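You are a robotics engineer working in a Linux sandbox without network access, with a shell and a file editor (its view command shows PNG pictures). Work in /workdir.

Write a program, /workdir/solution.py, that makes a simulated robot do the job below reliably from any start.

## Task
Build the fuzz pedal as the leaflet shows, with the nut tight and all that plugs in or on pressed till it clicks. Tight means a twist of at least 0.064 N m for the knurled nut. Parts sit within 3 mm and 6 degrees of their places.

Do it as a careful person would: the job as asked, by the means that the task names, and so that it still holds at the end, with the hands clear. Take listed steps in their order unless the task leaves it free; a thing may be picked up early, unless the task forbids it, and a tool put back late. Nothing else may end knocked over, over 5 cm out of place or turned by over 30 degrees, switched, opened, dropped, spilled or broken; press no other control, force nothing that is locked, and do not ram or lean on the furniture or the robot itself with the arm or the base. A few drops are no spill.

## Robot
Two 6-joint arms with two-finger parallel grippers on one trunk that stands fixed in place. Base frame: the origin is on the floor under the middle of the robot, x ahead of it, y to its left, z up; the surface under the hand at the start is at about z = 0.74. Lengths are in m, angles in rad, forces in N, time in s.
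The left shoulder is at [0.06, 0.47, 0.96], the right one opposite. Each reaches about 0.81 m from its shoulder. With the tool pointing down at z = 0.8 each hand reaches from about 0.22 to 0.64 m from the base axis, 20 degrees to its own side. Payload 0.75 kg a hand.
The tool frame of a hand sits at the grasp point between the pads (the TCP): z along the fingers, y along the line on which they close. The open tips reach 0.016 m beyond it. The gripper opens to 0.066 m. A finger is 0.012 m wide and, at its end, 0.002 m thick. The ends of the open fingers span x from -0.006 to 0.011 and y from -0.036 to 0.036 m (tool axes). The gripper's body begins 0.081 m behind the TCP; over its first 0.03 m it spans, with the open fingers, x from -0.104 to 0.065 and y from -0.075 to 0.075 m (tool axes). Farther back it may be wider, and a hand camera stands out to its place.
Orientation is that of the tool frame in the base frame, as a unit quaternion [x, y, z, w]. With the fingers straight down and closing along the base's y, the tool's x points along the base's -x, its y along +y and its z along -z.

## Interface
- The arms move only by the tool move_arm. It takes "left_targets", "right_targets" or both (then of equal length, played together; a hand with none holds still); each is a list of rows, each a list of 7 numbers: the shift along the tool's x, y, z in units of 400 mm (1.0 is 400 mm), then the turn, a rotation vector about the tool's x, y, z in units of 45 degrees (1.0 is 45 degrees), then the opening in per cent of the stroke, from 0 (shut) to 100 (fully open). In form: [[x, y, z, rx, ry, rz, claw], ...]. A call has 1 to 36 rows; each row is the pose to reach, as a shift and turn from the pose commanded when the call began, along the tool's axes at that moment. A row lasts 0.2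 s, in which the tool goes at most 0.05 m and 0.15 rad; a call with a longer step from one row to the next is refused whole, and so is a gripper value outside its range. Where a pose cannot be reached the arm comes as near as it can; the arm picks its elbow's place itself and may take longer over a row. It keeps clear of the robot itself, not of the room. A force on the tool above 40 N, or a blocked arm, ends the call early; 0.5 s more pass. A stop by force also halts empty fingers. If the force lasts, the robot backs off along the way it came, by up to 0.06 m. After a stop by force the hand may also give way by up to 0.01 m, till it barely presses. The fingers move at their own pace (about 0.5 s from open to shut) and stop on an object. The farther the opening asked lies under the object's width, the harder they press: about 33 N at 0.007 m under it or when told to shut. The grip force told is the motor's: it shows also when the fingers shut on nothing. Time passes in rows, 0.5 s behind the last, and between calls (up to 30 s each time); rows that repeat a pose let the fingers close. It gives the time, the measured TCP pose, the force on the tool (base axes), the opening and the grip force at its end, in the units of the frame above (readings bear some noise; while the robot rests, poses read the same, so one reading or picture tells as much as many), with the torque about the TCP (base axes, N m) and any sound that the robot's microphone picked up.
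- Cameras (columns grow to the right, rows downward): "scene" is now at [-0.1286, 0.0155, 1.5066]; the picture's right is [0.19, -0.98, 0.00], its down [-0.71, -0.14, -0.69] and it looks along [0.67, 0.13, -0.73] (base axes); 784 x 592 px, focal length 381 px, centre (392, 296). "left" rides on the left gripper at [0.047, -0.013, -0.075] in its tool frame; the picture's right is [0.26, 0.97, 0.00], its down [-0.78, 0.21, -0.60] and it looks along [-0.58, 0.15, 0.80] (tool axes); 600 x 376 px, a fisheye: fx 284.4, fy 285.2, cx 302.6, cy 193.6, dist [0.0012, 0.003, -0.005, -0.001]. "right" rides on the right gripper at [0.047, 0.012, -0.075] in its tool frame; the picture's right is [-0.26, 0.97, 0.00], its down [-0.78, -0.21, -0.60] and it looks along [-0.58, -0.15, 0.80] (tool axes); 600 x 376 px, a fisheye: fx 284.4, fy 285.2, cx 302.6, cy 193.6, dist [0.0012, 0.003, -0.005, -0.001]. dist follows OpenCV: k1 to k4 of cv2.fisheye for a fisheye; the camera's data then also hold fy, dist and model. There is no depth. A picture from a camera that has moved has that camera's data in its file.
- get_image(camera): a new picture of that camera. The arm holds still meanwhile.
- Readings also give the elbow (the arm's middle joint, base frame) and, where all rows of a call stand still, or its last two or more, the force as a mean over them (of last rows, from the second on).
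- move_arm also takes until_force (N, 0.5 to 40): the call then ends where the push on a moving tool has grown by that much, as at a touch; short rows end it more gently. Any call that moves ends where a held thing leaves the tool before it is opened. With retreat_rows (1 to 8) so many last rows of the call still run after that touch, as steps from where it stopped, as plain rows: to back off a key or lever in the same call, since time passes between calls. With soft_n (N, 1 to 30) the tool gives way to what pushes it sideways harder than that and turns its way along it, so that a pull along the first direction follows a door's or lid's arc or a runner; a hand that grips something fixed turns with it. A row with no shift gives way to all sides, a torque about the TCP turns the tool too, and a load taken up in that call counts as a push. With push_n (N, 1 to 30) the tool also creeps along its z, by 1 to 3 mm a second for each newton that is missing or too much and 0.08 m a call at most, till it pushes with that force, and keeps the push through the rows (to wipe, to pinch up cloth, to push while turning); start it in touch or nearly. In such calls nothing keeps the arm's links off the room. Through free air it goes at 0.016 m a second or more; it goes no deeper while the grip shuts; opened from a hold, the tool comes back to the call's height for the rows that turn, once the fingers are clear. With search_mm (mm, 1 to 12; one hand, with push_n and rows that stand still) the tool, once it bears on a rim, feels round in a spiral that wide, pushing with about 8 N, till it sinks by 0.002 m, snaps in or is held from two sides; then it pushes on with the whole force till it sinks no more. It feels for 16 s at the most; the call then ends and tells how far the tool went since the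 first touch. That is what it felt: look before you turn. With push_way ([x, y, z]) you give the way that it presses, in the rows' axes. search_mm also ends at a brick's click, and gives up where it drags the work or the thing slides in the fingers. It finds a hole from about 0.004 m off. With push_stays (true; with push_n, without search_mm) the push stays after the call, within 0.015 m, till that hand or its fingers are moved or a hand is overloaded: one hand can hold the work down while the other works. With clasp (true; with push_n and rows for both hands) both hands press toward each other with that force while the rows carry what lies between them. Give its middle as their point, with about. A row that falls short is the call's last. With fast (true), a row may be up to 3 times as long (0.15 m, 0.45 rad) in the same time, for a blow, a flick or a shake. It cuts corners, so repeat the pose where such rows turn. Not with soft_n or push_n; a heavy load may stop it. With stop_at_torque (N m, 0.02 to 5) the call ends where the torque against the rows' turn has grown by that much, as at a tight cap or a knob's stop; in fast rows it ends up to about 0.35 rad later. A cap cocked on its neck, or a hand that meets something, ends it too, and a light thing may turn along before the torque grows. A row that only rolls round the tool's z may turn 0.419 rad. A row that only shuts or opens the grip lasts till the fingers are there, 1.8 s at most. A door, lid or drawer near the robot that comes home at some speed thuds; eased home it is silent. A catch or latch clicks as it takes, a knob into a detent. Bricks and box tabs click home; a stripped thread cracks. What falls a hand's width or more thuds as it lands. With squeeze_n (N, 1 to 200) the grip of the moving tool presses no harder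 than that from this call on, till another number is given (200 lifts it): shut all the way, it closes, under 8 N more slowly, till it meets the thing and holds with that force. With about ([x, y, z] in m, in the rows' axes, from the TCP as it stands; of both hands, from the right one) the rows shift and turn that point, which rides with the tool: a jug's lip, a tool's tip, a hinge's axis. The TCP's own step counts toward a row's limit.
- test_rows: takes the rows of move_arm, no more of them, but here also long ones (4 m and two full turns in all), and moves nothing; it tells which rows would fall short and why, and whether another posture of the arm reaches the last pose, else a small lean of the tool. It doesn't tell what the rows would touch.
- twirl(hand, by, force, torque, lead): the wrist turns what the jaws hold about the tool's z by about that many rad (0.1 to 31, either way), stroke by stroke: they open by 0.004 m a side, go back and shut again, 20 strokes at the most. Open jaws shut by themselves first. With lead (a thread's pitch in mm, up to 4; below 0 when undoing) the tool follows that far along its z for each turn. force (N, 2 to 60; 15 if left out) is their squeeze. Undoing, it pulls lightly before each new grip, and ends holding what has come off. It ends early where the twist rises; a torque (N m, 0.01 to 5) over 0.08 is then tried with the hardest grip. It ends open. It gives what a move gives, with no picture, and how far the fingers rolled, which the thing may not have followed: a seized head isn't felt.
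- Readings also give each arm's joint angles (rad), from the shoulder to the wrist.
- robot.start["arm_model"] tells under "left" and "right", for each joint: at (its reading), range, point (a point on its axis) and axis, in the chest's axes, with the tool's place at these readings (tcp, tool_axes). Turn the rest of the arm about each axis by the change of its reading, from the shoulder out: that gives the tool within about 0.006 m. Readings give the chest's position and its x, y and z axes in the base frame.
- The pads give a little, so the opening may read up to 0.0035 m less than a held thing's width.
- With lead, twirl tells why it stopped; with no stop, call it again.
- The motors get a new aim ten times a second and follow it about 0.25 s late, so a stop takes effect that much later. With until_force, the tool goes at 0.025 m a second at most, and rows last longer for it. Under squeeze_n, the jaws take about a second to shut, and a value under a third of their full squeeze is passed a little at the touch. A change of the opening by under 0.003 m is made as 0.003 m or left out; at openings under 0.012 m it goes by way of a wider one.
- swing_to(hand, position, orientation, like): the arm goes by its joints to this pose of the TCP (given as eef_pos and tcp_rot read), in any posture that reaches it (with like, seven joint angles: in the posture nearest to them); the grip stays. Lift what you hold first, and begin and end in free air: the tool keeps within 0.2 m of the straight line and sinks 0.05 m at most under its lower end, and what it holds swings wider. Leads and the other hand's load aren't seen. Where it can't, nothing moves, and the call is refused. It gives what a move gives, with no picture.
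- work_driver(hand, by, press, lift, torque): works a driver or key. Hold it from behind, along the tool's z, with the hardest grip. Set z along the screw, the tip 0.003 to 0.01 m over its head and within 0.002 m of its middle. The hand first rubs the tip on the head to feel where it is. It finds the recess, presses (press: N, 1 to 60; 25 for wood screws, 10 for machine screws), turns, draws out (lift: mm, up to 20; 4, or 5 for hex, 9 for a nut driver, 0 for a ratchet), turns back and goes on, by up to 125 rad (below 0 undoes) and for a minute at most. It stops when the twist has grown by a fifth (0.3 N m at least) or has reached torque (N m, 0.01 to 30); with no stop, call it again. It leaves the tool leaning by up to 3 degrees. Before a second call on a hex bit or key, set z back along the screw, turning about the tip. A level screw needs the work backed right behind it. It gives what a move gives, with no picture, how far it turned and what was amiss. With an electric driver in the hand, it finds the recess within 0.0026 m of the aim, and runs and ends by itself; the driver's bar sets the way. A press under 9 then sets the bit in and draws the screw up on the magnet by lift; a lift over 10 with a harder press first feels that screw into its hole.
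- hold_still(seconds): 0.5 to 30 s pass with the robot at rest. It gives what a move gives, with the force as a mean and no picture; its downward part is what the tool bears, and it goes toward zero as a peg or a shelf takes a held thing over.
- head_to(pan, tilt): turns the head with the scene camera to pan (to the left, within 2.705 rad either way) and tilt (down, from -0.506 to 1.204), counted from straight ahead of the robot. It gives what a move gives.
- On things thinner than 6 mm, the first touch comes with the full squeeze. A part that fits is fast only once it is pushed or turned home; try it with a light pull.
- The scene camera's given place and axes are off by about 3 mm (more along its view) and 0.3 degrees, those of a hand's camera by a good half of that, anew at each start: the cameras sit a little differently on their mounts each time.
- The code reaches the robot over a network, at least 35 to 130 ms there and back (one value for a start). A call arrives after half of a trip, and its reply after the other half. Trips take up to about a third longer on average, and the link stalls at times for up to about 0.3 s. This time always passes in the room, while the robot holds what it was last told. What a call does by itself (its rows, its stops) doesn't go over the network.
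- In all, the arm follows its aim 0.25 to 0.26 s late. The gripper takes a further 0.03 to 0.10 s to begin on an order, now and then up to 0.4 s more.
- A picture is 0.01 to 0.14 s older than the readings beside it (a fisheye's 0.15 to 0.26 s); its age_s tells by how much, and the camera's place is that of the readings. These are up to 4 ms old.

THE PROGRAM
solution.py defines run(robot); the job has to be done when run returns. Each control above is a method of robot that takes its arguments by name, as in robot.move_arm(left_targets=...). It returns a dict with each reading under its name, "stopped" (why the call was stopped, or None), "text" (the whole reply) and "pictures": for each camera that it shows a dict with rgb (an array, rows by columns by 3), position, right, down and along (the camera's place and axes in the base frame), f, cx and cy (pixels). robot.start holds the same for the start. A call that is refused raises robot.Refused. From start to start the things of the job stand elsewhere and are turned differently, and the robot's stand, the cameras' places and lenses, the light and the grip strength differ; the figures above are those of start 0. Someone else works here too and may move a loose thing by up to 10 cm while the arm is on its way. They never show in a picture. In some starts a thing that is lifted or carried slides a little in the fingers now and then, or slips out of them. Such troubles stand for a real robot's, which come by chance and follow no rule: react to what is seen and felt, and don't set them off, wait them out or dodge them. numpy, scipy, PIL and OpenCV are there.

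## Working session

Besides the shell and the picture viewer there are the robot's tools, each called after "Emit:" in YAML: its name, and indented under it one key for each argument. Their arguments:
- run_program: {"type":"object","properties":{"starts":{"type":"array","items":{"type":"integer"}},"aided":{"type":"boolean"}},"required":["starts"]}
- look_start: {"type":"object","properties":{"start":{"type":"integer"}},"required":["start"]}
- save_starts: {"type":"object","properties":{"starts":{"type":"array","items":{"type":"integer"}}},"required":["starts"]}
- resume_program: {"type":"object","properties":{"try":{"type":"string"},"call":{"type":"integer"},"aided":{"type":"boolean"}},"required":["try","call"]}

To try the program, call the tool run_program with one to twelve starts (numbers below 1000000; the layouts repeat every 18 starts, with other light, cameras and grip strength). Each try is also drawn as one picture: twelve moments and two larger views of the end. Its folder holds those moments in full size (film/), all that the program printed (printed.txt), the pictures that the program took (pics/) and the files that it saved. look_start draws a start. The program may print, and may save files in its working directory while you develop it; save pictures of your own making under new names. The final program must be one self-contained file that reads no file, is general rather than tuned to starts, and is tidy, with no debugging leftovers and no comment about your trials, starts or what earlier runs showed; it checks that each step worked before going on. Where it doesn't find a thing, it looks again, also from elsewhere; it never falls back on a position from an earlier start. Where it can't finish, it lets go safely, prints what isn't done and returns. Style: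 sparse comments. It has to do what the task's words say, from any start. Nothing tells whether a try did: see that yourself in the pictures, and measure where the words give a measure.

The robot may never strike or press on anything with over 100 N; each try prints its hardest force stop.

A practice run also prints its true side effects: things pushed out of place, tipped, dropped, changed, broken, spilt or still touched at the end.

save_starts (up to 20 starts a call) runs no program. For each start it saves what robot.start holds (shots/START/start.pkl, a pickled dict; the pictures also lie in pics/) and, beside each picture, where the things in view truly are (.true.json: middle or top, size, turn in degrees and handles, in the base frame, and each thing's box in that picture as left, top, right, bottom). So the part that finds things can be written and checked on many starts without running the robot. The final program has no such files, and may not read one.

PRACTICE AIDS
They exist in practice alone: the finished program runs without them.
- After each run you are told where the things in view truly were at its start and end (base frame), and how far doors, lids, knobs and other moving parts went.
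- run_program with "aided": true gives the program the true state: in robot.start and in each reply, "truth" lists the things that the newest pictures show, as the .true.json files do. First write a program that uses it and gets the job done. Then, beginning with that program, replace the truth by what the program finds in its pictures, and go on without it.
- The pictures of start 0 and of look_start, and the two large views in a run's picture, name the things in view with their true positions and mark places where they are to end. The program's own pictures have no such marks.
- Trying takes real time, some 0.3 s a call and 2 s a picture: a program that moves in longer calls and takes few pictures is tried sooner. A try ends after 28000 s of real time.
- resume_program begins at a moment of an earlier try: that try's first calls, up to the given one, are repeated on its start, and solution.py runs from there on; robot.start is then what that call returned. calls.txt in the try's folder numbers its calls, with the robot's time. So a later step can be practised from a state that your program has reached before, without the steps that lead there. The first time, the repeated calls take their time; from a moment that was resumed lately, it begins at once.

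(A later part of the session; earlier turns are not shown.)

```bash
cd /workdir && cat src/a_geom.py src/b_model.py src/c_parts.py
```

```text
"""Builds the fuzz pedal with two arms, steering by models of the parts fitted to the camera pictures."""
import copy
import itertools
import re
from contextlib import contextmanager, suppress
from functools import cache, cached_property
from math import atan2, cos, hypot, pi, sin
from operator import itemgetter

import cv2
import numpy as np
from scipy import ndimage
from scipy.spatial import ConvexHull
from scipy.spatial.transform import Rotation

MM = 1e-3
DEG = pi / 180
TABLE = 0.74
UP = np.array([0.0, 0.0, 1.0])
HANDS = ("left", "right")
SCORE = itemgetter(0)


# ---------------------------------------------------------------- geometry

def unit(v):
    v = np.asarray(v, float)
    return v / (np.linalg.norm(v, axis=-1, keepdims=True) + 1e-12)


def rot(v):
    return cv2.Rodrigues(np.array(v, float))[0]


def rotvec(R):
    return Rotation.from_matrix(R).as_rotvec()


def rot_x(a):
    return np.array([[1, 0, 0], [0, cos(a), -sin(a)], [0, sin(a), cos(a)]])


def rot_y(a):
    return np.array([[cos(a), 0, sin(a)], [0, 1, 0], [-sin(a), 0, cos(a)]])


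def rot_z(a):
    return np.array([[cos(a), -sin(a), 0], [sin(a), cos(a), 0], [0, 0, 1]])


def pose(p=(0, 0, 0), R=np.eye(3)):
    T = np.eye(4)
    T[:3, :3], T[:3, 3] = R, p
    return T


def inv(T):
    return pose(-T[:3, :3].T @ T[:3, 3], T[:3, :3].T)


def apply(T, points):
    return np.asarray(points) @ T[:3, :3].T + T[:3, 3]


def nudge(T, d):
    """T shifted by d[:3] and turned by d[3:] about its own origin, in the parent's axes."""
    return pose(T[:3, 3] + d[:3], rot(d[3:]) @ T[:3, :3])


def offset(T, ref):
    """The nudge that takes ref to T."""
    return np.r_[T[:3, 3] - ref[:3, 3], rotvec(T[:3, :3] @ ref[:3, :3].T)]


def raised(T, dz):
    return nudge(T, np.array([0, 0, dz, 0, 0, 0]))


def withdrawn(T, distance):
    """A tool pose moved upward in the plane of its pads."""
    return nudge(T, np.r_[unit(UP - T[:3, 1] * T[2, 1]) * distance, 0, 0, 0])


def grid(*axes):
    return np.stack(np.meshgrid(*axes), -1).reshape(-1, len(axes))


def beyond(sides, points):
    """How far points lie outside the sides of a level convex hull."""
    if points.size > 1e5:
        return np.concatenate([beyond(sides, half) for half in np.array_split(points, 2)])
    return (points[..., :2] @ sides[:, :2].T + sides[:, 2]).max(-1)


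def heading(v):
    return np.arctan2(v[1], v[0])


def wrap(a):
    return (a + pi) % (2 * pi) - pi


def ramp(x, low, high):
    return np.clip((x - low) / (high - low), 0, 1)


def angle_between(a, b):
    return np.arccos(np.clip(unit(a) @ unit(b), -1, 1))


def uprighting(v):
    """The least turn that makes v point up."""
    return rot(unit(np.cross(v, UP)) * angle_between(v, UP))


# ---------------------------------------------------------------- solid models (mm)

PALETTE = {
    "table": (130, 130, 130), "finger": (28, 26, 24), "black": (38, 38, 40), "white": (200, 197, 188),
    "steel": (140, 138, 136), "plate": (120, 118, 116), "hole": (60, 60, 60), "red": (160, 42, 36),
    "yellow": (180, 140, 35), "blue": (47, 73, 155), "purple": (95, 55, 135), "green": (35, 140, 60),
    "board": (45, 100, 58), "gold": (165, 125, 55), "brass": (160, 115, 35), "orange": (205, 100, 40),
    "teal": (32, 85, 122), "cream": (175, 165, 140), "wood": (165, 125, 80), "gap": (110, 110, 110)}
COLOURS = list(PALETTE)


class Prism:
    """A convex solid between two polygons; trust weighs its outline in fits."""

    def __init__(self, low, high, colour, trust=1.0, creases=False, rounding=0.0):
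        n = len(low)
        self.colour, self.trust, self.creases, self.rounding = colour, trust, creases, rounding * MM
        self.points = np.vstack([low, high]) * MM
        faces = [[i, (i + 1) % n, (i + 1) % n + n, i + n] for i in range(n)] + [range(n), range(n, 2 * n)]
        self.centre = self.points.mean(0)
        self.radius = np.linalg.norm(self.points - self.centre, axis=1).max()
        planes = []
        for face in faces:
            ring = self.points[list(face)]
            middle = ring.mean(0)
            normal = unit(np.cross(ring - middle, np.roll(ring, -1, 0) - middle).sum(0) / MM ** 2)
            normal *= np.sign(normal @ (middle - self.centre))
            planes.append([*normal, normal @ middle])
        self.planes = np.array(planes)
        self.edges = np.array([e for i in range(n) for e in (
            (i, (i + 1) % n, i, n), (i + n, (i + 1) % n + n, i, n + 1), (i, i + n, i, (i - 1) % n))])

    def moved(self, T):
        low, high = np.split(apply(T, self.points) / MM, 2)
        return Prism(low, high, self.colour, self.trust, self.creases, self.rounding / MM)


def box(x, y, z0, z1, wx, wy, colour, **kw):
    ring = np.array([[-1, -1], [1, -1], [1, 1], [-1, 1]]) * [wx / 2, wy / 2] + [x, y]
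    return Prism(np.c_[ring, [z0] * 4], np.c_[ring, [z1] * 4], colour, **kw)


def disc(x, y, z0, z1, width, colour, top=None, sides=20, turn=np.eye(3), **kw):
    a = np.arange(sides) * 2 * pi / sides
    ring = np.c_[np.cos(a), np.sin(a)] / (1 + np.cos(pi / sides))
    return Prism(np.c_[ring * width + [x, y], [z0] * sides] @ turn.T,
                 np.c_[ring * (top or width) + [x, y], [z1] * sides] @ turn.T, colour, **kw)


def frame(x, y, z0, z1, wx, wy, wall, rim, colour):
    """Four walls that narrow on the inside from wall to rim."""
    def side(k, width, z):
        a, b = (wy / 2, wx / 2) if k % 2 else (wx / 2, wy / 2)
        return np.array([[a, -b, z], [a, b, z], [a - width, b - width, z], [a - width, width - b, z]]) @ rot_z(k * pi / 2).T + [x, y, 0]

    return [Prism(side(k, wall, z0), side(k, rim, z1), colour) for k in range(4)]


class Model:
    """A set of prisms, packed for ray casting and for sampling its edges."""

    def __init__(self, prisms):
        self.prisms = prisms
        first = np.cumsum([0] + [len(p.points) for p in prisms])
        self.points = np.vstack([p.points for p in prisms])
        self.edges = np.vstack([p.edges[:, :2] + k for p, k in zip(prisms, first)])
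        self.normals = np.vstack([p.planes[p.edges[:, 2:], :3] for p in prisms])
        self.owner = np.concatenate([[i] * len(p.edges) for i, p in enumerate(prisms)])
        most = max(len(p.planes) for p in prisms)
        self.planes = np.array([np.resize(p.planes, (most, 4)) for p in prisms])
        self.centres = np.array([p.centre for p in prisms])
        self.radii = np.array([p.radius for p in prisms])
        self.colours = np.array([COLOURS.index(p.colour) for p in prisms])
        self.trust = np.array([p.trust for p in prisms])
        self.creases = np.array([p.creases for p in prisms])
        self.rounding = np.array([p.rounding for p in prisms])
        self.low, self.high = self.points.min(0), self.points.max(0)
        self.centre = (self.low + self.high) / 2
        self.radius = np.linalg.norm(self.points - self.centre, axis=1).max()
        self.large = self.radius > 0.04

    @cached_property
    def lattice(self):
        """Points that fill the model's bounding box."""
        axes = [np.linspace(a, b, int((b - a) / 0.012) + 2) for a, b in zip(self.low, self.high)]
        return grid(*axes)

    @cached_property
    def aspects(self):
        """For directions all round, the points that show from there on an even grid, and their colours (-1: none)."""
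        k = np.arange(120) + 0.5
        ways = unit(np.c_[np.cos(2.4 * k), np.sin(2.4 * k), np.tan(np.arcsin(k / 60 - 1))])
        steps = np.linspace(-1, 1, 34 if self.large else 20) * self.radius
        seen = []
        for way in ways:
            eye, across = self.centre + way, np.linalg.svd(way[None])[2][1:]
            rays = unit(grid(steps, steps) @ across - way)
            depth, prism = self.cast(eye, rays)
            seen.append(np.c_[eye + rays * np.minimum(depth, 2)[:, None], self.colours[prism]][prism >= 0])
        most = max(len(points) for points in seen)
        seen = np.array([np.r_[points, np.full((most - len(points), 4), -1)] for points in seen])
        return ways, seen[..., :3], seen[..., 3].astype(int)

    def cast(self, origin, rays):
        """Depth and prism index (-1: none) of each ray's first hit."""
        depth, index = np.full(len(rays), np.inf), np.full(len(rays), -1)
        to = self.centres - origin
        ray, k = np.nonzero((to ** 2).sum(1) - np.maximum(rays @ to.T, 0) ** 2 < self.radii ** 2)
        if len(ray):
            gap = (self.planes[..., 3] - self.planes[..., :3] @ origin)[k]
            slope = np.einsum("nkj,nj->nk", self.planes[k, :, :3], rays[ray])
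            t = gap / np.where(slope == 0, 1e-12, slope)
            enter, leave = np.where(slope < 0, t, 0).max(1), np.where(slope >= 0, t, np.inf).min(1)
            hit = np.nonzero(enter < leave)[0]
            hit = hit[np.argsort(-enter[hit])]
            depth[ray[hit]], index[ray[hit]] = enter[hit], k[hit]
        return depth, index

    def distance(self, points):
        """How far each point lies outside the model; never more than it truly does."""
        return (np.einsum("kfj,nj->nkf", self.planes[..., :3], points) - self.planes[..., 3]).max(2).min(1)


class Placed:
    def shift(self, step):
        self.T = nudge(self.T, step)


class Body(Placed):
    """A model at a pose; it is perched if it lies or leans on other things, vouched if a search has just found it there."""

    perched = vouched = False

    def __init__(self, name, model, T):
        self.name, self.model, self.T, self.traced = name, model, T, None

    @property
    def centre(self):
        return apply(self.T, self.model.centre)

    def at(self, T):
        return Body(self.name, self.model, T)

    @property
    def points(self):
        return apply(self.T, self.model.points)

    def gap_to(self, points):
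        """How far points lie beside what it covers of the table."""
        if self.traced is not self.T:
            self.traced, self.sides = self.T, ConvexHull(self.points[:, :2]).equations
        return beyond(self.sides, points)

    def distance(self, points):
        return self.model.distance(apply(inv(self.T), points))

    def top_over(self, point):
        """The highest point of the body straight over a point in it."""
        return point + UP * (0.1 - cast([self], point + 0.1 * UP, -UP[None])[0][0])


def cast(bodies, origin, rays):
    """Depth, body index and prism index of each ray's first hit."""
    depth, which, prism = np.full(len(rays), np.inf), np.full(len(rays), -1), np.full(len(rays), -1)
    for i, body in enumerate(bodies):
        to = body.centre - origin
        near = np.nonzero(to @ to - np.maximum(rays @ to, 0) ** 2 < body.model.radius ** 2)[0]
        if len(near):
            d, k = body.model.cast(apply(inv(body.T), origin), rays[near] @ body.T[:3, :3])
            nearer = d < depth[near]
            near = near[nearer]
            depth[near], which[near], prism[near] = d[nearer], i, k[nearer]
    return depth, which, prism



# ---------------------------------------------------------------- the kit (mm; +y is the pedal's knob end)

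SOLID = dict(creases=True, rounding=0.4)
BOARD_Y, BOARD_Z, COVER_Z = 15.5, 14.0, 5.0
SOCKETS = {"red pot": (-13.5, 38.5, 20.8, 20.8), "yellow pot": (13.5, 38.5, 20.8, 20.8),
           "blue pot": (0, 14.5, 20.8, 20.8), "white jack": (-14.5, -9.5, 22.8, 19.8),
           "black jack": (14.5, -9.5, 22.8, 19.8), "switch": (0, -37.5, 21.8, 21.8),
           "transistor 1": (-18.5, -37.5, 14.8, 14.8), "transistor 2": (18.5, -37.5, 14.8, 14.8)}
COVER_HOLES = [(-13.5, 54, 8), (13.5, 54, 8), (0, 30, 8), (0, -22, 12.5)]
UPRIGHT, UPSIDE_DOWN = np.eye(3), rot_x(pi)


class Hold:
    """Where fingers may pinch a part: along one of its axes or any way round (None), tips by depths under centre.

    play is by how many degrees the part may sit askew between them.
    """

    def __init__(self, centre, axis, width, depths, merit=0.0, play=1.0):
        self.centre, self.axis, self.width = np.array(centre) * MM, axis, width * MM
        self.depths, self.merit, self.play = np.array(depths) * MM, merit, play


class Part:
    """A kind of part: its model, its holds, its place on the base, and the ways it can lie on the table.

    area is that of its key colour in mm2; turns counts its equivalent turns about its axis (0: round);
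    it is let go drop mm over its place, and meets what takes it entry mm over that.
    """

    def __init__(self, prisms, key, area, holds, place=(0, 0, 0), entry=0.0, yaw=0.0, turns=1, rests=(UPRIGHT,),
                 drop=0.0, clicks=True):
        self.model, self.key, self.area, self.holds, self.turns, self.rests = Model(prisms), key, area, holds, turns, rests
        self.place, self.entry, self.drop, self.clicks = pose(np.array(place) * MM, rot_z(yaw)), entry * MM, drop * MM, clicks


def base_prisms():
    posts = [(s * 20, y) for s in (-1, 1) for y in (61.1, 30, -30.2)] + [(0, 6), (0, -22)]
    return ([box(0, 0, 0, 4.7, 60, 146, "plate", trust=0), box(0, 0, 4.7, COVER_Z, 60, 146, "steel", trust=0.4),
             box(0, 0, COVER_Z, 8, 53.8, 140.2, "plate", trust=0.3)] +
            frame(0, -54.8, 8, 12.4, 52.6, 30.5, 1.8, 1.5, "black") +
            [disc(y, -x, 8, BOARD_Z, 7.2, "brass", sides=6, turn=rot_z(pi / 2)) for x, y in posts] +
            [disc(s * 20, 30, BOARD_Z, 19.6, 3.9, "brass", top=3.4, sides=8) for s in (-1, 1)] +
            [box(25.1, -54.8 + s * 6.4, 8, 20, 0.8, 5.8, "brass", trust=0.5) for s in (-1, 1)])


def board_prisms():
    colours = {"switch": "purple", "transistor": "gold"}
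    prisms = [box(0, 0, 0, 2, 52, 105, "board")]
    for name, (x, y, wx, wy) in SOCKETS.items():
        prisms += frame(x, y, 2, 5.8, wx, wy, 2.25, 1.5, colours.get(name.split()[0], name.split()[0]))
    return prisms + [disc(s * 20, 14.5, 2, 2.05, 4.8, "hole", sides=10, trust=0.5) for s in (-1, 1)]


def cover_prisms():
    return [box(0, 0, 0, 30, 60, 146, "orange", **SOLID)] + [disc(x, y, 30, 30.05, w, "hole") for x, y, w in COVER_HOLES]


def make_kit():
    def socket(name, z=BOARD_Z + 2):
        return SOCKETS[name][0], SOCKETS[name][1] + BOARD_Y, z

    def ring(z0, z1, width, colour, **kw):
        return [disc(0, 0, z0, z1, width, colour, **kw)] + [disc(0, 0, z, z + 0.02, 12.5, "gap") for z in (z1, z0 - 0.02)]

    def square(z, width, depths, **kw):
        return [Hold((0, 0, z), axis, width, depths, **kw) for axis in (0, 1)]

    def lengthwise(length, depth):
        return [Hold((0, 0, length / 2), 2, length, [depth, depth - 2.5], -1)]

    on_side, on_face = rot_y(pi / 2), (rot_x(pi / 2), rot_x(-pi / 2))
    kit = {
        "base": Part(base_prisms(), "brass", 40,
                     [Hold((0, -3, 3.5), 0, 60, [2.5]), Hold((0, -8, 11), 1, 35.8, [2], -0.3)]),
        "battery": Part([box(-4.85, 0, 0, 17, 35.3, 26, "teal", **SOLID), box(17.65, 0, 0, 17, 9.7, 26, "cream", **SOLID),
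                         box(17.5, 0, -0.05, 0.1, 9.6, 25.6, "teal", trust=0)] +
                        [box(24, s * 6.4, 5.5, 11.5, 3, 6, "steel", trust=0) for s in (-1, 1)], "teal", 900,
                        [Hold((0, 0, 11), 1, 26, [5.5, 3]), Hold((1.5, 0, 8.5), 0, 48, [3], -1)],
                        (-1.5, -54.8, 8), 4.4, rests=(UPRIGHT, *on_face, UPSIDE_DOWN)),
        "board": Part(board_prisms(), "board", 3000,
                      [Hold((0, y, 1), 0, 52, [3.5], -abs(y) / 30) for y in (0, 14, -9)] + [Hold((0, -7, 3), 0, 52, [2], -1.5)],
                      (0, BOARD_Y, BOARD_Z), 6),
        "switch": Part([box(0, 0, 0, 15, 17, 17, "purple", **SOLID), disc(0, 0, 15, 28.5, 11.6, "steel", trust=0.3),
                        disc(0, 0, 28.5, 34.5, 7, "steel", trust=0, sides=8), disc(0, 0, 34.5, 41, 9.4, "steel", trust=0.3)],
                       "purple", 380, square(8.5, 17, [5.5, 3.5, 1.5]) + lengthwise(41, 4), socket("switch"), 3.8, turns=4,
                       rests=(rot_y(98 * DEG), UPRIGHT)),
        "cover": Part(cover_prisms(), "orange", 9000,
                      [Hold((0, y, 22), 0, 60, [8], -abs(y) / 40) for y in (0, -20, 20)] +
                      [Hold((0, 0, 15), 0, 60, [5], -0.6), Hold((0, 0, 15), 2, 30, [-18], -1)],
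                      (0, 0, COVER_Z), 26, rests=(UPRIGHT, on_side), clicks=False),
        "washer": Part(ring(0, 1.6, 22, "white"), "white", 240,
                       [Hold((0, 0, 0.8), None, 22, [depth], merit) for depth, merit in ((4, 0), (0.3, -3))],
                       socket("switch", COVER_Z + 30), 18, turns=0, drop=4.5, clicks=False),
        "nut": Part(ring(0, 8, 20.6, "black"), "black", 280, [Hold((0, 0, 4.5), None, 20.6, [3])],
                    socket("switch", COVER_Z + 33), 9.5, turns=0, rests=(UPRIGHT, on_side), drop=9.5, clicks=False),
        "cap": Part([disc(0, 0, 0, 10.6, 21, "green"), disc(0, 0, 10.6, 12.1, 21, "green", top=18.8, creases=True)],
                    "green", 380, [Hold((0, 0, 7), None, 21, [4])], socket("switch", 51), 6, turns=0, rests=(UPRIGHT, on_side))}
    for name in ("transistor 1", "transistor 2"):
        kit[name] = Part([box(0, 0, 0, 5.6, 10, 10, "gold", **SOLID), disc(0, 0, 5.6, 14, 8.8, "brass", sides=16, rounding=0.6)],
                         "gold", 150, square(5.5, 10, [4, 3]) + square(9.2, 8.8, [2], merit=-1.5, play=6) + lengthwise(14, 3),
                         socket(name), 3.8, turns=4, rests=(rot_y(93 * DEG), UPRIGHT, UPSIDE_DOWN))
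    for colour, yaw in (("white", pi), ("black", 0)):
        kit[f"{colour} jack"] = Part(
            [box(0, 0, 0, 15, 18, 15, colour, **SOLID), disc(-7.5, 0, 9, 12.2, 7.6, "steel", turn=on_side, sides=10, trust=0.3),
             disc(-7.5, 0, 12.2, 12.25, 7, "hole", turn=on_side, sides=10, trust=0.3)],
            colour, 320, [Hold((0, 0, 8), 1, 15, [5, 3, 1]), Hold((1.6, 0, 8), 0, 21.2, [5], -1)], socket(f"{colour} jack"), 3.8, yaw,
            rests=(UPRIGHT, rot_y(-pi / 2)))
    for colour in ("blue", "yellow", "red"):
        kit[f"{colour} pot"] = Part(
            [box(0, 0, 0, 14, 16, 16, colour, **SOLID), disc(0, 0, 14, 20, 7.2, "steel", sides=12, trust=0.3),
             disc(0, 0, 20, 34, 6.2, "steel", sides=12, trust=0.3)],
            colour, 340, square(8, 16, [5, 3, 1]) + lengthwise(34, 5), socket(f"{colour} pot"), 3.8, turns=4,
            rests=(on_side, UPRIGHT))
        kit[f"{colour} knob"] = Part(
            [disc(0, 0, 0, 15.2, 18.6, colour, top=16.9), disc(0, 0, 15.2, 16, 16.9, colour, top=15.4)],
            colour, 340, [Hold((0, 0, 9), None, 18.2, [7, 5, 3])], socket(f"{colour} pot", 37), 13, rests=(UPRIGHT, rot_y(93 * DEG)))
    return kit


KIT = make_kit()
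ORDER = ["battery", "board", "transistor 1", "transistor 2", "black jack", "white jack", "blue pot", "yellow pot", "red pot",
         "switch", "cover", "washer", "nut", "cap", "blue knob", "yellow knob", "red knob"]
STANDS = {"washer": Model([box(0, 0, -13, -10, 36, 36, "wood", trust=0.5), box(0, 0, -10, 0, 8, 28, "wood", creases=True)]),
          "board": Model([box(0, 0, -13, -10, 48, 113, "wood", trust=0.3)] +
                         [box(0, s * 38, -10, 0, 30, 8, "wood", trust=0.3, creases=True) for s in (-1, 1)])}
ON_STAND = {name: Part(KIT[name].model.prisms + stand.prisms, KIT[name].key, KIT[name].area, [], turns=KIT[name].turns or 2)
            for name, stand in STANDS.items()}


class Mark:
    """What tells apart poses that share an outline: points of the part, and how they stand out in View.look.

    The poses are count turns about its axis, also turned over if a height is given; the points may lie depth inside it.
    """

    def __init__(self, points, measure, count, height=None, depth=1.5):
        self.points, self.measure, self.depth = np.array(points) * MM, measure, depth * MM
        sides = [pose()] + ([pose([0, 0, height * MM], UPSIDE_DOWN)] if height else [])
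        self.poses = [side @ pose(R=rot_z(2 * pi * k / count)) for side in sides for k in range(count)]


def pale(look):
    return -np.hypot(look[:, 0], look[:, 1])


def dappled(look):
    return np.linalg.norm(np.diff(look[:, :3], axis=0), axis=1)


def contrast_over(least):
    return lambda look: np.abs(np.diff(look[:, 2])) - least


MARKS = {"knob": Mark(grid([0], np.linspace(2.5, 6.5, 9), [16]), pale, 120),
         "jack": Mark(grid([12], np.linspace(-5, 5, 15), [11]), contrast_over(0.055), 2),
         "washer": Mark(np.vstack([grid([-4, 4], np.linspace(-13, 13, 14), [-2, -5, -8]), grid([-3, 0, 3], [-14, 14], [-2, -5, -8])]),
                        lambda look: -look[:, 2], 4)}
ALIKE = {"jack": (0, 90, 180, 270), "nut": (0, 180), "washer": (0, 180)}
SPOKES = [rot_z(k * pi / 4)[:, 0] * r for k in range(8) for r in (1, 7)]
UNDERSIDES = {"knob": Mark(SPOKES, contrast_over(0.25), 1, 16), "cap": Mark(SPOKES, contrast_over(0.25), 1, 12.1),
              "cover": Mark([[x, y, 29] + spoke * w / 8.5 for x, y, w in COVER_HOLES for spoke in SPOKES] +
                            [[x, 6, 18.5] + spoke[::-1] for x in (-30, 30) for spoke in SPOKES * 3],
                            dappled, 2, 30, np.repeat([60, 1.5], [4 * len(SPOKES), 6 * len(SPOKES)]))}


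def finger_model(s):
    def section(x0, x1, y0, y1, z):
        return np.array([[x0, s * y0, z], [x1, s * y0, z], [x1, s * y1, z], [x0, s * y1, z]])

    a = np.arange(12) * pi / 6
    knuckle = np.c_[19.5 + 10 * np.cos(a), 0 * a, -53 + 10 * np.sin(a)]
    return Model([Prism(section(-1.7, 8.2, -0.1, 1.45, 16.6), section(-23, 20.2, 5.8, 28, -43.5), "finger"),
                  Prism(knuckle + [0, s * 6, 0], knuckle + [0, s * 25, 0], "finger", trust=0),
                  box(3, s * 17, -90, -43, 46, 22, "finger", trust=0)])


FINGERS = {s: finger_model(s) for s in (-1, 1)}
FINGERTIP = np.array([3.25, 0, 16.6]) * MM


def fingers(gap):
    return [Body(f"finger {s}", model, pose([0, s * gap / 2, 0])) for s, model in FINGERS.items()]
```

```bash
cd /workdir && cat src/f_arm.py src/h_plan.py
```

```text
# ---------------------------------------------------------------- arms

UPPER_ARM, UPPER_ARM_BEND, FOREARM, HAND_LENGTH = hypot(0.05955, 0.3), atan2(0.05955, 0.3), 0.3, 0.1997
WRIST_TO_TOOL = np.array([[0, 0, 1.0], [0, 1, 0], [-1, 0, 0]])
JOINT_LOW = np.array([-3.0, -1.7, 0.42, -2.2, 0.2, -2.95])
JOINT_HIGH = np.array([3.0, 1.17, 2.9, 2.2, 2.1, 2.95])
DOWN = np.diag([-1.0, 1, -1])
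STROKE = 0.066
STIFFNESS = np.array([43, 265, 227, 26, 90, 10])


class Trouble(Exception):
    """Something did not go as planned."""


class Slid(Trouble):
    """The load no longer sits as it was gripped."""


class Stuck(Exception):
    """The job cannot go on."""


class Linkage:
    """An arm's kinematics, and what is known of the errors in its readings."""

    def __init__(self, hand, mount):
        self.hand, self.side = hand, 1 if hand == "right" else -1
        self.shoulder = np.array([0.06, -0.47 * self.side, 0.96])
        self.mount, self.offsets, self.balance = mount, np.zeros(6), np.ones(3)

    def shift(self, step):
        self.offsets = self.offsets + step

    def forward(self, q):
        R = rot_z(self.side * q[0]) @ rot_y(q[1])
        p = self.shoulder + R @ [0.05955, 0, 0.3]
        R = R @ rot_y(q[2] - pi / 2)
        p = p + R[:, 0] * FOREARM
        R = R @ rot_x(self.side * q[3]) @ rot_y(q[4]) @ rot_x(self.side * q[5])
        return pose(p + R[:, 0] * HAND_LENGTH, R @ WRIST_TO_TOOL)

    def joints(self, T):
        """The joint angles for a tool pose, or for each of a list of them."""
        T = np.asarray(T)
        x, y, z = (T[..., :3, 3] - T[..., :3, 2] * HAND_LENGTH - self.shoulder).T
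        span = np.clip(np.sqrt(x * x + y * y + z * z), 0.05, UPPER_ARM + FOREARM - 1e-6)
        lift = np.arctan2(np.hypot(x, y), z) - np.arccos((UPPER_ARM ** 2 + span ** 2 - FOREARM ** 2) / (2 * UPPER_ARM * span))
        bend = np.arccos((span ** 2 - UPPER_ARM ** 2 - FOREARM ** 2) / (2 * UPPER_ARM * FOREARM))
        turn = np.arctan2(y, x)
        forearm = Rotation.from_euler("ZY", np.array([turn, lift + bend - pi / 2]).T)
        W = (forearm.inv().as_matrix() @ T[..., :3, :3] @ WRIST_TO_TOOL.T).T
        return np.array([self.side * turn, lift - UPPER_ARM_BEND, bend + UPPER_ARM_BEND,
                         self.side * np.arctan2(W[0, 1], -W[0, 2]), np.arctan2(np.hypot(W[0, 1], W[0, 2]), W[0, 0]),
                         self.side * np.arctan2(W[1, 0], W[2, 0])]).T

    def leeway(self, T):
        """How far the joints are from their limits at a pose; below zero it is out of reach."""
        q = self.joints(T) - self.offsets
        return np.minimum(q - JOINT_LOW, JOINT_HIGH - q).min(-1)

    def jacobian(self, q, rider=np.eye(4)):
        T = self.forward(q) @ rider
        return np.array([offset(self.forward(q + d * 1e-6) @ rider, T) * 1e6 for d in np.eye(6)]).T

    def route(self, start, end):
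        """Tool poses on the way between two, by the joints; what the hand holds is kept level if they allow it."""
        poses = [self.forward(q) for q in np.linspace(self.joints(start), self.joints(end), 40)]
        ups = [P[:3, :3] @ up for P, up in zip(poses, np.linspace(start[2, :3], end[2, :3], 40))]
        level = [pose(P[:3, 3], uprighting(up) @ P[:3, :3]) for P, up in zip(poses, ups)]
        smooth = np.abs(np.diff(self.joints(level), axis=0)).max() < 0.2
        return level if smooth and self.leeway(level).min() >= min(self.leeway([start, end]).min() - 0.01, 0) else poses

    def camera(self, read):
        return self.forward(read + self.offsets) @ self.mount

    def view(self, picture, read, gap):
        view = View(picture, self.balance)
        view.arm, view.read, view.gap = self, read, gap
        self.refresh(view)
        return view

    def refresh(self, view):
        view.T, view.balance = self.camera(view.read), np.float32(self.balance)
        view.riders = [finger.at(inv(self.mount) @ finger.T) for finger in fingers(view.gap)]


def hull_points():
    def rings(low, high, shares, across):
        u, v = np.meshgrid(np.linspace(0, 1, across[0]), np.linspace(0, 1, across[1]))
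        mix = np.stack([(1 - u) * (1 - v), u * (1 - v), u * v, (1 - u) * v], -1).reshape(-1, 4)
        return np.vstack([mix @ (low + (high - low) * share) for share in shares])

    blade = rings(*np.split(FINGERS[1].prisms[0].points, 2), np.linspace(0, 1, 14) ** 1.5, (5, 2))
    carrier = rings(*np.split(box(3, 17, -50, -81, 52, 22, "finger").points, 2), (0, 1), (5, 2))
    face = grid(np.linspace(-104, 65, 12), np.linspace(-75, 75, 11), [-81]) * MM
    face = face[np.abs(face[:, 1]) < np.interp(face[:, 0], [-0.104, -0.042, 0.037, 0.065], [0.036, 0.076, 0.076, 0.046])]
    rim = face[ConvexHull(face[:, :2]).vertices]
    wrist = [rot_z(a * DEG) @ [0.055, 0, z] for a in range(0, 360, 45) for z in (-0.14, -0.17, -0.2)]
    return np.vstack([blade, carrier]), face, np.vstack([rim, rim - [0, 0, 0.03], wrist, [[-0.11, 0, -0.13]]])


FINGER_HULL, PALM_HULL, WRIST_HULL = hull_points()


def hull(gap):
    """Points on the outside of a hand, in its tool frame."""
    return np.vstack([(FINGER_HULL + [0, gap / 2, 0]) * [1, s, 1] for s in (-1, 1)] + [PALM_HULL, WRIST_HULL])


class Arm(Linkage):
    """Drives one arm, leaning against each joint's friction and learning how far it droops."""

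    def __init__(self, robot, hand, readings, sounds):
        self.robot, self.hand, self.readings, self.sounds = robot, hand, readings, sounds
        super().__init__(hand, inv(self.reported) @ View(readings["pictures"][hand]).T)
        self.aim, self.aim_known = self.read, False
        self.droop, self.lean = np.zeros(6), np.zeros(6)
        self.opening, self.load = STROKE, None

    def reading(self, name):
        return np.array(self.readings[f"{self.hand}_{name}"], float)

    @property
    def reported(self):
        return pose(self.reading("eef_pos"), Rotation.from_quat(self.reading("tcp_rot")).as_matrix())

    @property
    def read(self):
        return self.joints(self.reported)

    @property
    def tool(self):
        return self.forward(self.read + self.offsets)

    @property
    def gap(self):
        return float(self.reading("finger_gap"))

    def call(self, name, **arguments):
        try:
            reply = getattr(self.robot, name)(**arguments)
        except self.robot.Refused as refusal:
            raise Trouble(f"{name} was refused ({refusal})") from refusal
        self.readings.update(reply)
        self.sounds += re.findall(r"\w+", " ".join(re.findall(r"heard:(.*)", reply["text"])))
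        return reply

    def send(self, aims, **options):
        """Plays joint aims as rows."""
        rows, aims = [], np.clip(aims, JOINT_LOW - 0.1, JOINT_HIGH + 0.045)
        for before, after in zip([self.aim, *aims], aims):
            poses = [self.forward(q) for q in np.linspace(before, after, 5)]
            step = 4 * np.linalg.norm([offset(a, b).reshape(2, 3) for a, b in zip(poses[1:], poses)], axis=2).max(0)
            count = int(max(step / [0.046, 0.14])) + 1
            rows += list(np.linspace(before, after, count + 1)[1:])
        for part in np.array_split(np.array(rows), (len(rows) + 35) // 36):
            start = inv(self.forward(self.aim))
            steps = [offset(start @ self.forward(aim), np.eye(4)) / np.repeat([0.4, pi / 4], 3) for aim in part]
            targets = [[*step.tolist(), 100 * self.opening / STROKE] for step in steps]
            reply = self.call("move_arm", **{f"{self.hand}_targets": targets}, **options)
            self.aim = part[-1]
            if reply["stopped"] or "out of reach" in reply["text"]:
                self.aim, self.aim_known = self.read, False
                raise Trouble(reply["stopped"] or "a pose was out of reach")

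    def aim_for(self, q, step):
        self.lean = np.clip(self.lean + step / 0.001, -1, 1)
        return q - self.offsets + self.droop + self.lean * np.array([5.3, 8.5 + 8.5 * abs(q[1]), 7.5, 3, 2, 4.5]) * 1e-3

    def paced(self, path, stride):
        """Rows along a path of joint angles that start and end gently."""
        poses = [self.forward(q) for q in path]
        steps = np.array([offset(a, b) for a, b in zip(poses[1:], poses)])
        costs = np.maximum(np.linalg.norm(steps[:, :3], axis=1) / stride, np.linalg.norm(steps[:, 3:], axis=1) / 0.12)
        costs = np.r_[0, np.cumsum(costs + 1e-9)]
        count = int(costs[-1] + 1.7)
        marks = np.minimum((np.arange(count) + 0.5) / max(count - 1, 0.5), 1) * costs[-1]
        return list(np.array([np.interp(marks, costs, joint) for joint in np.transpose(path)]).T)

    def straight(self, start, end):
        return self.joints([nudge(start, offset(end, start) * share) for share in np.linspace(0, 1, 9)])

    def follow(self, rows, learn=0.8):
        aims = [self.aim_for(q, q - before) for before, q in zip([self.read + self.offsets] + rows, rows)]
        self.send(aims + aims[-1:])
        miss = (rows[-1] - self.offsets - self.read) * (np.abs(self.lean) > 0.9)
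        self.droop = np.clip(self.droop + learn * miss * [1, 1, 1, 0.75, 0.6, 0.75], -0.05, 0.05)

    def line(self, T, stride=0.025, learn=0.8):
        self.follow(self.paced(self.straight(self.tool, T), stride), learn)

    def descend(self, T, heights):
        """Comes down over T in small steps, each of which trims the last one's miss; gives the miss sideways."""
        for height in heights:
            self.line(raised(T, height), 0.004, 0.4)
        return np.linalg.norm(self.miss(T)[:2])

    def anchor(self):
        """Makes the robot's command equal to the aim again."""
        T = self.forward(self.aim)
        with suppress(Trouble):
            self.call("swing_to", hand=self.hand, position=T[:3, 3].tolist(),
                      orientation=Rotation.from_matrix(T[:3, :3]).as_quat().tolist(), like=self.reading("joint angles").tolist())
            self.aim_known = True

    def feel(self):
        """Feels round in a small spiral for the hole that the load has missed."""
        self.call("move_arm", **{f"{self.hand}_targets": [[0] * 7] * 3}, push_n=6, search_mm=2.5,
                  push_way=(-self.tool[2, :3]).tolist())
        self.aim, self.aim_known, self.lean = self.read + self.droop, False, np.zeros(6)
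        self.anchor()

    def miss(self, T):
        """From the fingertips to where they would be at T."""
        return apply(T, FINGERTIP) - apply(self.tool, FINGERTIP)

    def press(self, force):
        """Aims the joints so that the fingertips push straight down from where they are."""
        q = self.read + self.offsets
        give = -force * self.jacobian(q, pose(FINGERTIP))[2] / STIFFNESS
        self.lean = np.zeros(6)
        aim = self.aim_for(q, give * [0, 1, 1, 0, 0, 0]) + give
        self.send([*np.linspace(self.aim, aim, 5)[1:], aim])

    def relax(self):
        """Stops pushing, where the hand is."""
        self.lean = np.zeros(6)
        with suppress(Trouble):
            self.send([self.read + self.droop] * 2)

    def grip(self, opening):
        self.opening = min(opening, STROKE)
        for _ in range(3):
            with suppress(Trouble):
                return self.send([self.aim] * 2)

    def roll(self, angle, pivot):
        """Turns clockwise about a point of the tool, by the wrist alone; gives the twist that this takes."""
        start, aims = self.read + self.offsets, []
        centre = apply(self.forward(start), pivot)
        for share in np.linspace(0, 1, int(abs(angle) / 0.13) + 2)[1:]:
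            q = start + np.eye(6)[5] * self.side * angle * share
            q[3:5] += np.linalg.solve(self.jacobian(q, pose(pivot))[:2, 3:5], (centre - apply(self.forward(q), pivot))[:2])
            aims.append(self.aim + q - start)
        self.send(aims + aims[-1:])
        return -self.reading("moment") @ self.tool[:3, 2]

    def look(self):
        return self.view(self.call("get_image", camera=self.hand)["pictures"][self.hand], self.read, self.gap)



# ---------------------------------------------------------------- planning

CORE = np.array([[0.3, -0.2], [0.3, 0.2], [0.58, 0.2], [0.58, -0.2]])
LET_GO, SKEWS = 4 * MM, (0, 15 * DEG, 32 * DEG)


def floor(points):
    """The height of the table, or of the robot's own deck."""
    return np.where(points[..., 0] < 0.19, 0.85, TABLE)


class Bench:
    """What stands on the table, and the room that it leaves."""

    def __init__(self):
        self.bodies, self.missing, self.reserved = {}, {}, []
        self.fence, self.far, self.daring = ConvexHull(CORE), 0.6, 0.0

    def adopt(self, body, views):
        """Notes a part that these views show, and its stand if it lies on one."""
        name, scene = body.name, [other for other in self.others() if not other.name.startswith(body.name)]
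        orient(best_views(views, body.centre, scene, 5, views), body, scene)
        if name in STANDS and len(body.model.prisms) > len(KIT[name].model.prisms):
            self.bodies[f"{name} stand"], body.model = Body(f"{name} stand", STANDS[name], body.T), KIT[name].model
        self.bodies[name] = body
        self.missing.pop(name, None)

    def lose(self, body):
        """A body is to be looked for; till it is found, it is still avoided where it was."""
        self.missing[body.name] = body.centre

    @contextmanager
    def supposing(self, bodies):
        real, self.bodies = self.bodies, bodies
        try:
            yield
        finally:
            self.bodies = real

    def mark_out(self):
        """The parts show how far the free table top reaches."""
        points = np.vstack([body.points[:, :2] for body in self.bodies.values()] + [self.fence.points])
        self.fence, self.far = ConvexHull(points), max(self.far, points[:, 0].max() + 8 * MM)

    def outside(self, points):
        return beyond(self.fence.equations, points)

    def ground(self, points):
        """The height to stay above: table, strange things at the sides, leaflets at the back."""
        sides = np.clip(2 * (self.outside(points) - 0.03 - self.daring), 0, 0.09) * (np.abs(points[..., 1]) > 0.2)
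        return floor(points) + np.maximum(sides, 2.8 * (points[..., 0] - self.far - self.daring))

    def others(self, name=None):
        return [body for body in self.bodies.values() if body.name != name]

    def room(self, points, name, limit):
        """Each point's distance from all bodies but one, if under limit."""
        room = np.full(len(points), limit)
        for body in self.others(name):
            local = apply(inv(body.T), points)
            near = np.nonzero(((local > body.model.low - limit) & (local < body.model.high + limit)).all(1))[0]
            if len(near):
                room[near] = np.minimum(room[near], body.model.distance(local[near]))
        return room

    def free_space(self, points, name):
        """How far places on the table are from the nearest body but one, or from its known extent."""
        return np.min([0.01 - self.outside(points)] + [body.gap_to(points) for body in self.others(name) + self.reserved], 0)

    def gap_round(self, body):
        return self.free_space(apply(body.T, body.model.lattice), body.name).min()

    def clearance(self, T, gap, name, ground=True):
        """The room round a hand, in units of the least that will do."""
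        local = hull(gap)
        points = apply(T, local)
        room = self.room(points, name, 0.012)
        if ground:
            room = np.minimum(room, points[:, 2] - self.ground(points))
        return (room / (0.4 * MM + 0.035 * (FINGERTIP[2] - local[:, 2]))).min()

    def lift_needed(self, points, name, cruise=0.0):
        needed = (np.maximum(self.ground(points), TABLE + cruise) - points[:, 2]).max()
        for body in self.others(name):
            near = body.gap_to(points) < 0.018
            if near.any():
                needed = max(needed, body.points[:, 2].max() - points[near, 2].min())
        return max(needed + 0.015, 0.0)

    def travel(self, arm, T):
        """Up, across over everything on the way, and straight down to T; a load is carried low."""
        points, name = hull(max(arm.opening, arm.gap))[::3], arm.load and arm.load.name
        cruise = 0.05 if self.missing or not arm.load else 0.0
        if arm.load:
            points = np.vstack([points, arm.load.points, apply(arm.load.T, arm.load.model.lattice)])

        def lifted(T):
            return raised(T, self.lift_needed(apply(T, points), name, cruise))

        start, end = lifted(arm.tool), lifted(T)
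        if not arm.aim_known:
            arm.line(start, learn=0)
            arm.anchor()
        poses = arm.route(start, end)
        lifts = ndimage.maximum_filter1d([self.lift_needed(apply(P, points), name, cruise) for P in poses], 5)
        poses = [raised(P, lift) for P, lift in zip(poses, ndimage.uniform_filter1d(lifts, 3))]
        legs = [arm.straight(arm.tool, poses[0]), arm.joints(poses), arm.straight(poses[-1], T)]
        legs = [np.clip(leg, JOINT_LOW + arm.offsets - 0.08, JOINT_HIGH + arm.offsets + 0.04) for leg in legs]
        arm.follow([q for leg, stride in zip(legs, (0.025, 0.035, 0.025)) for q in arm.paced(leg, stride)])
```

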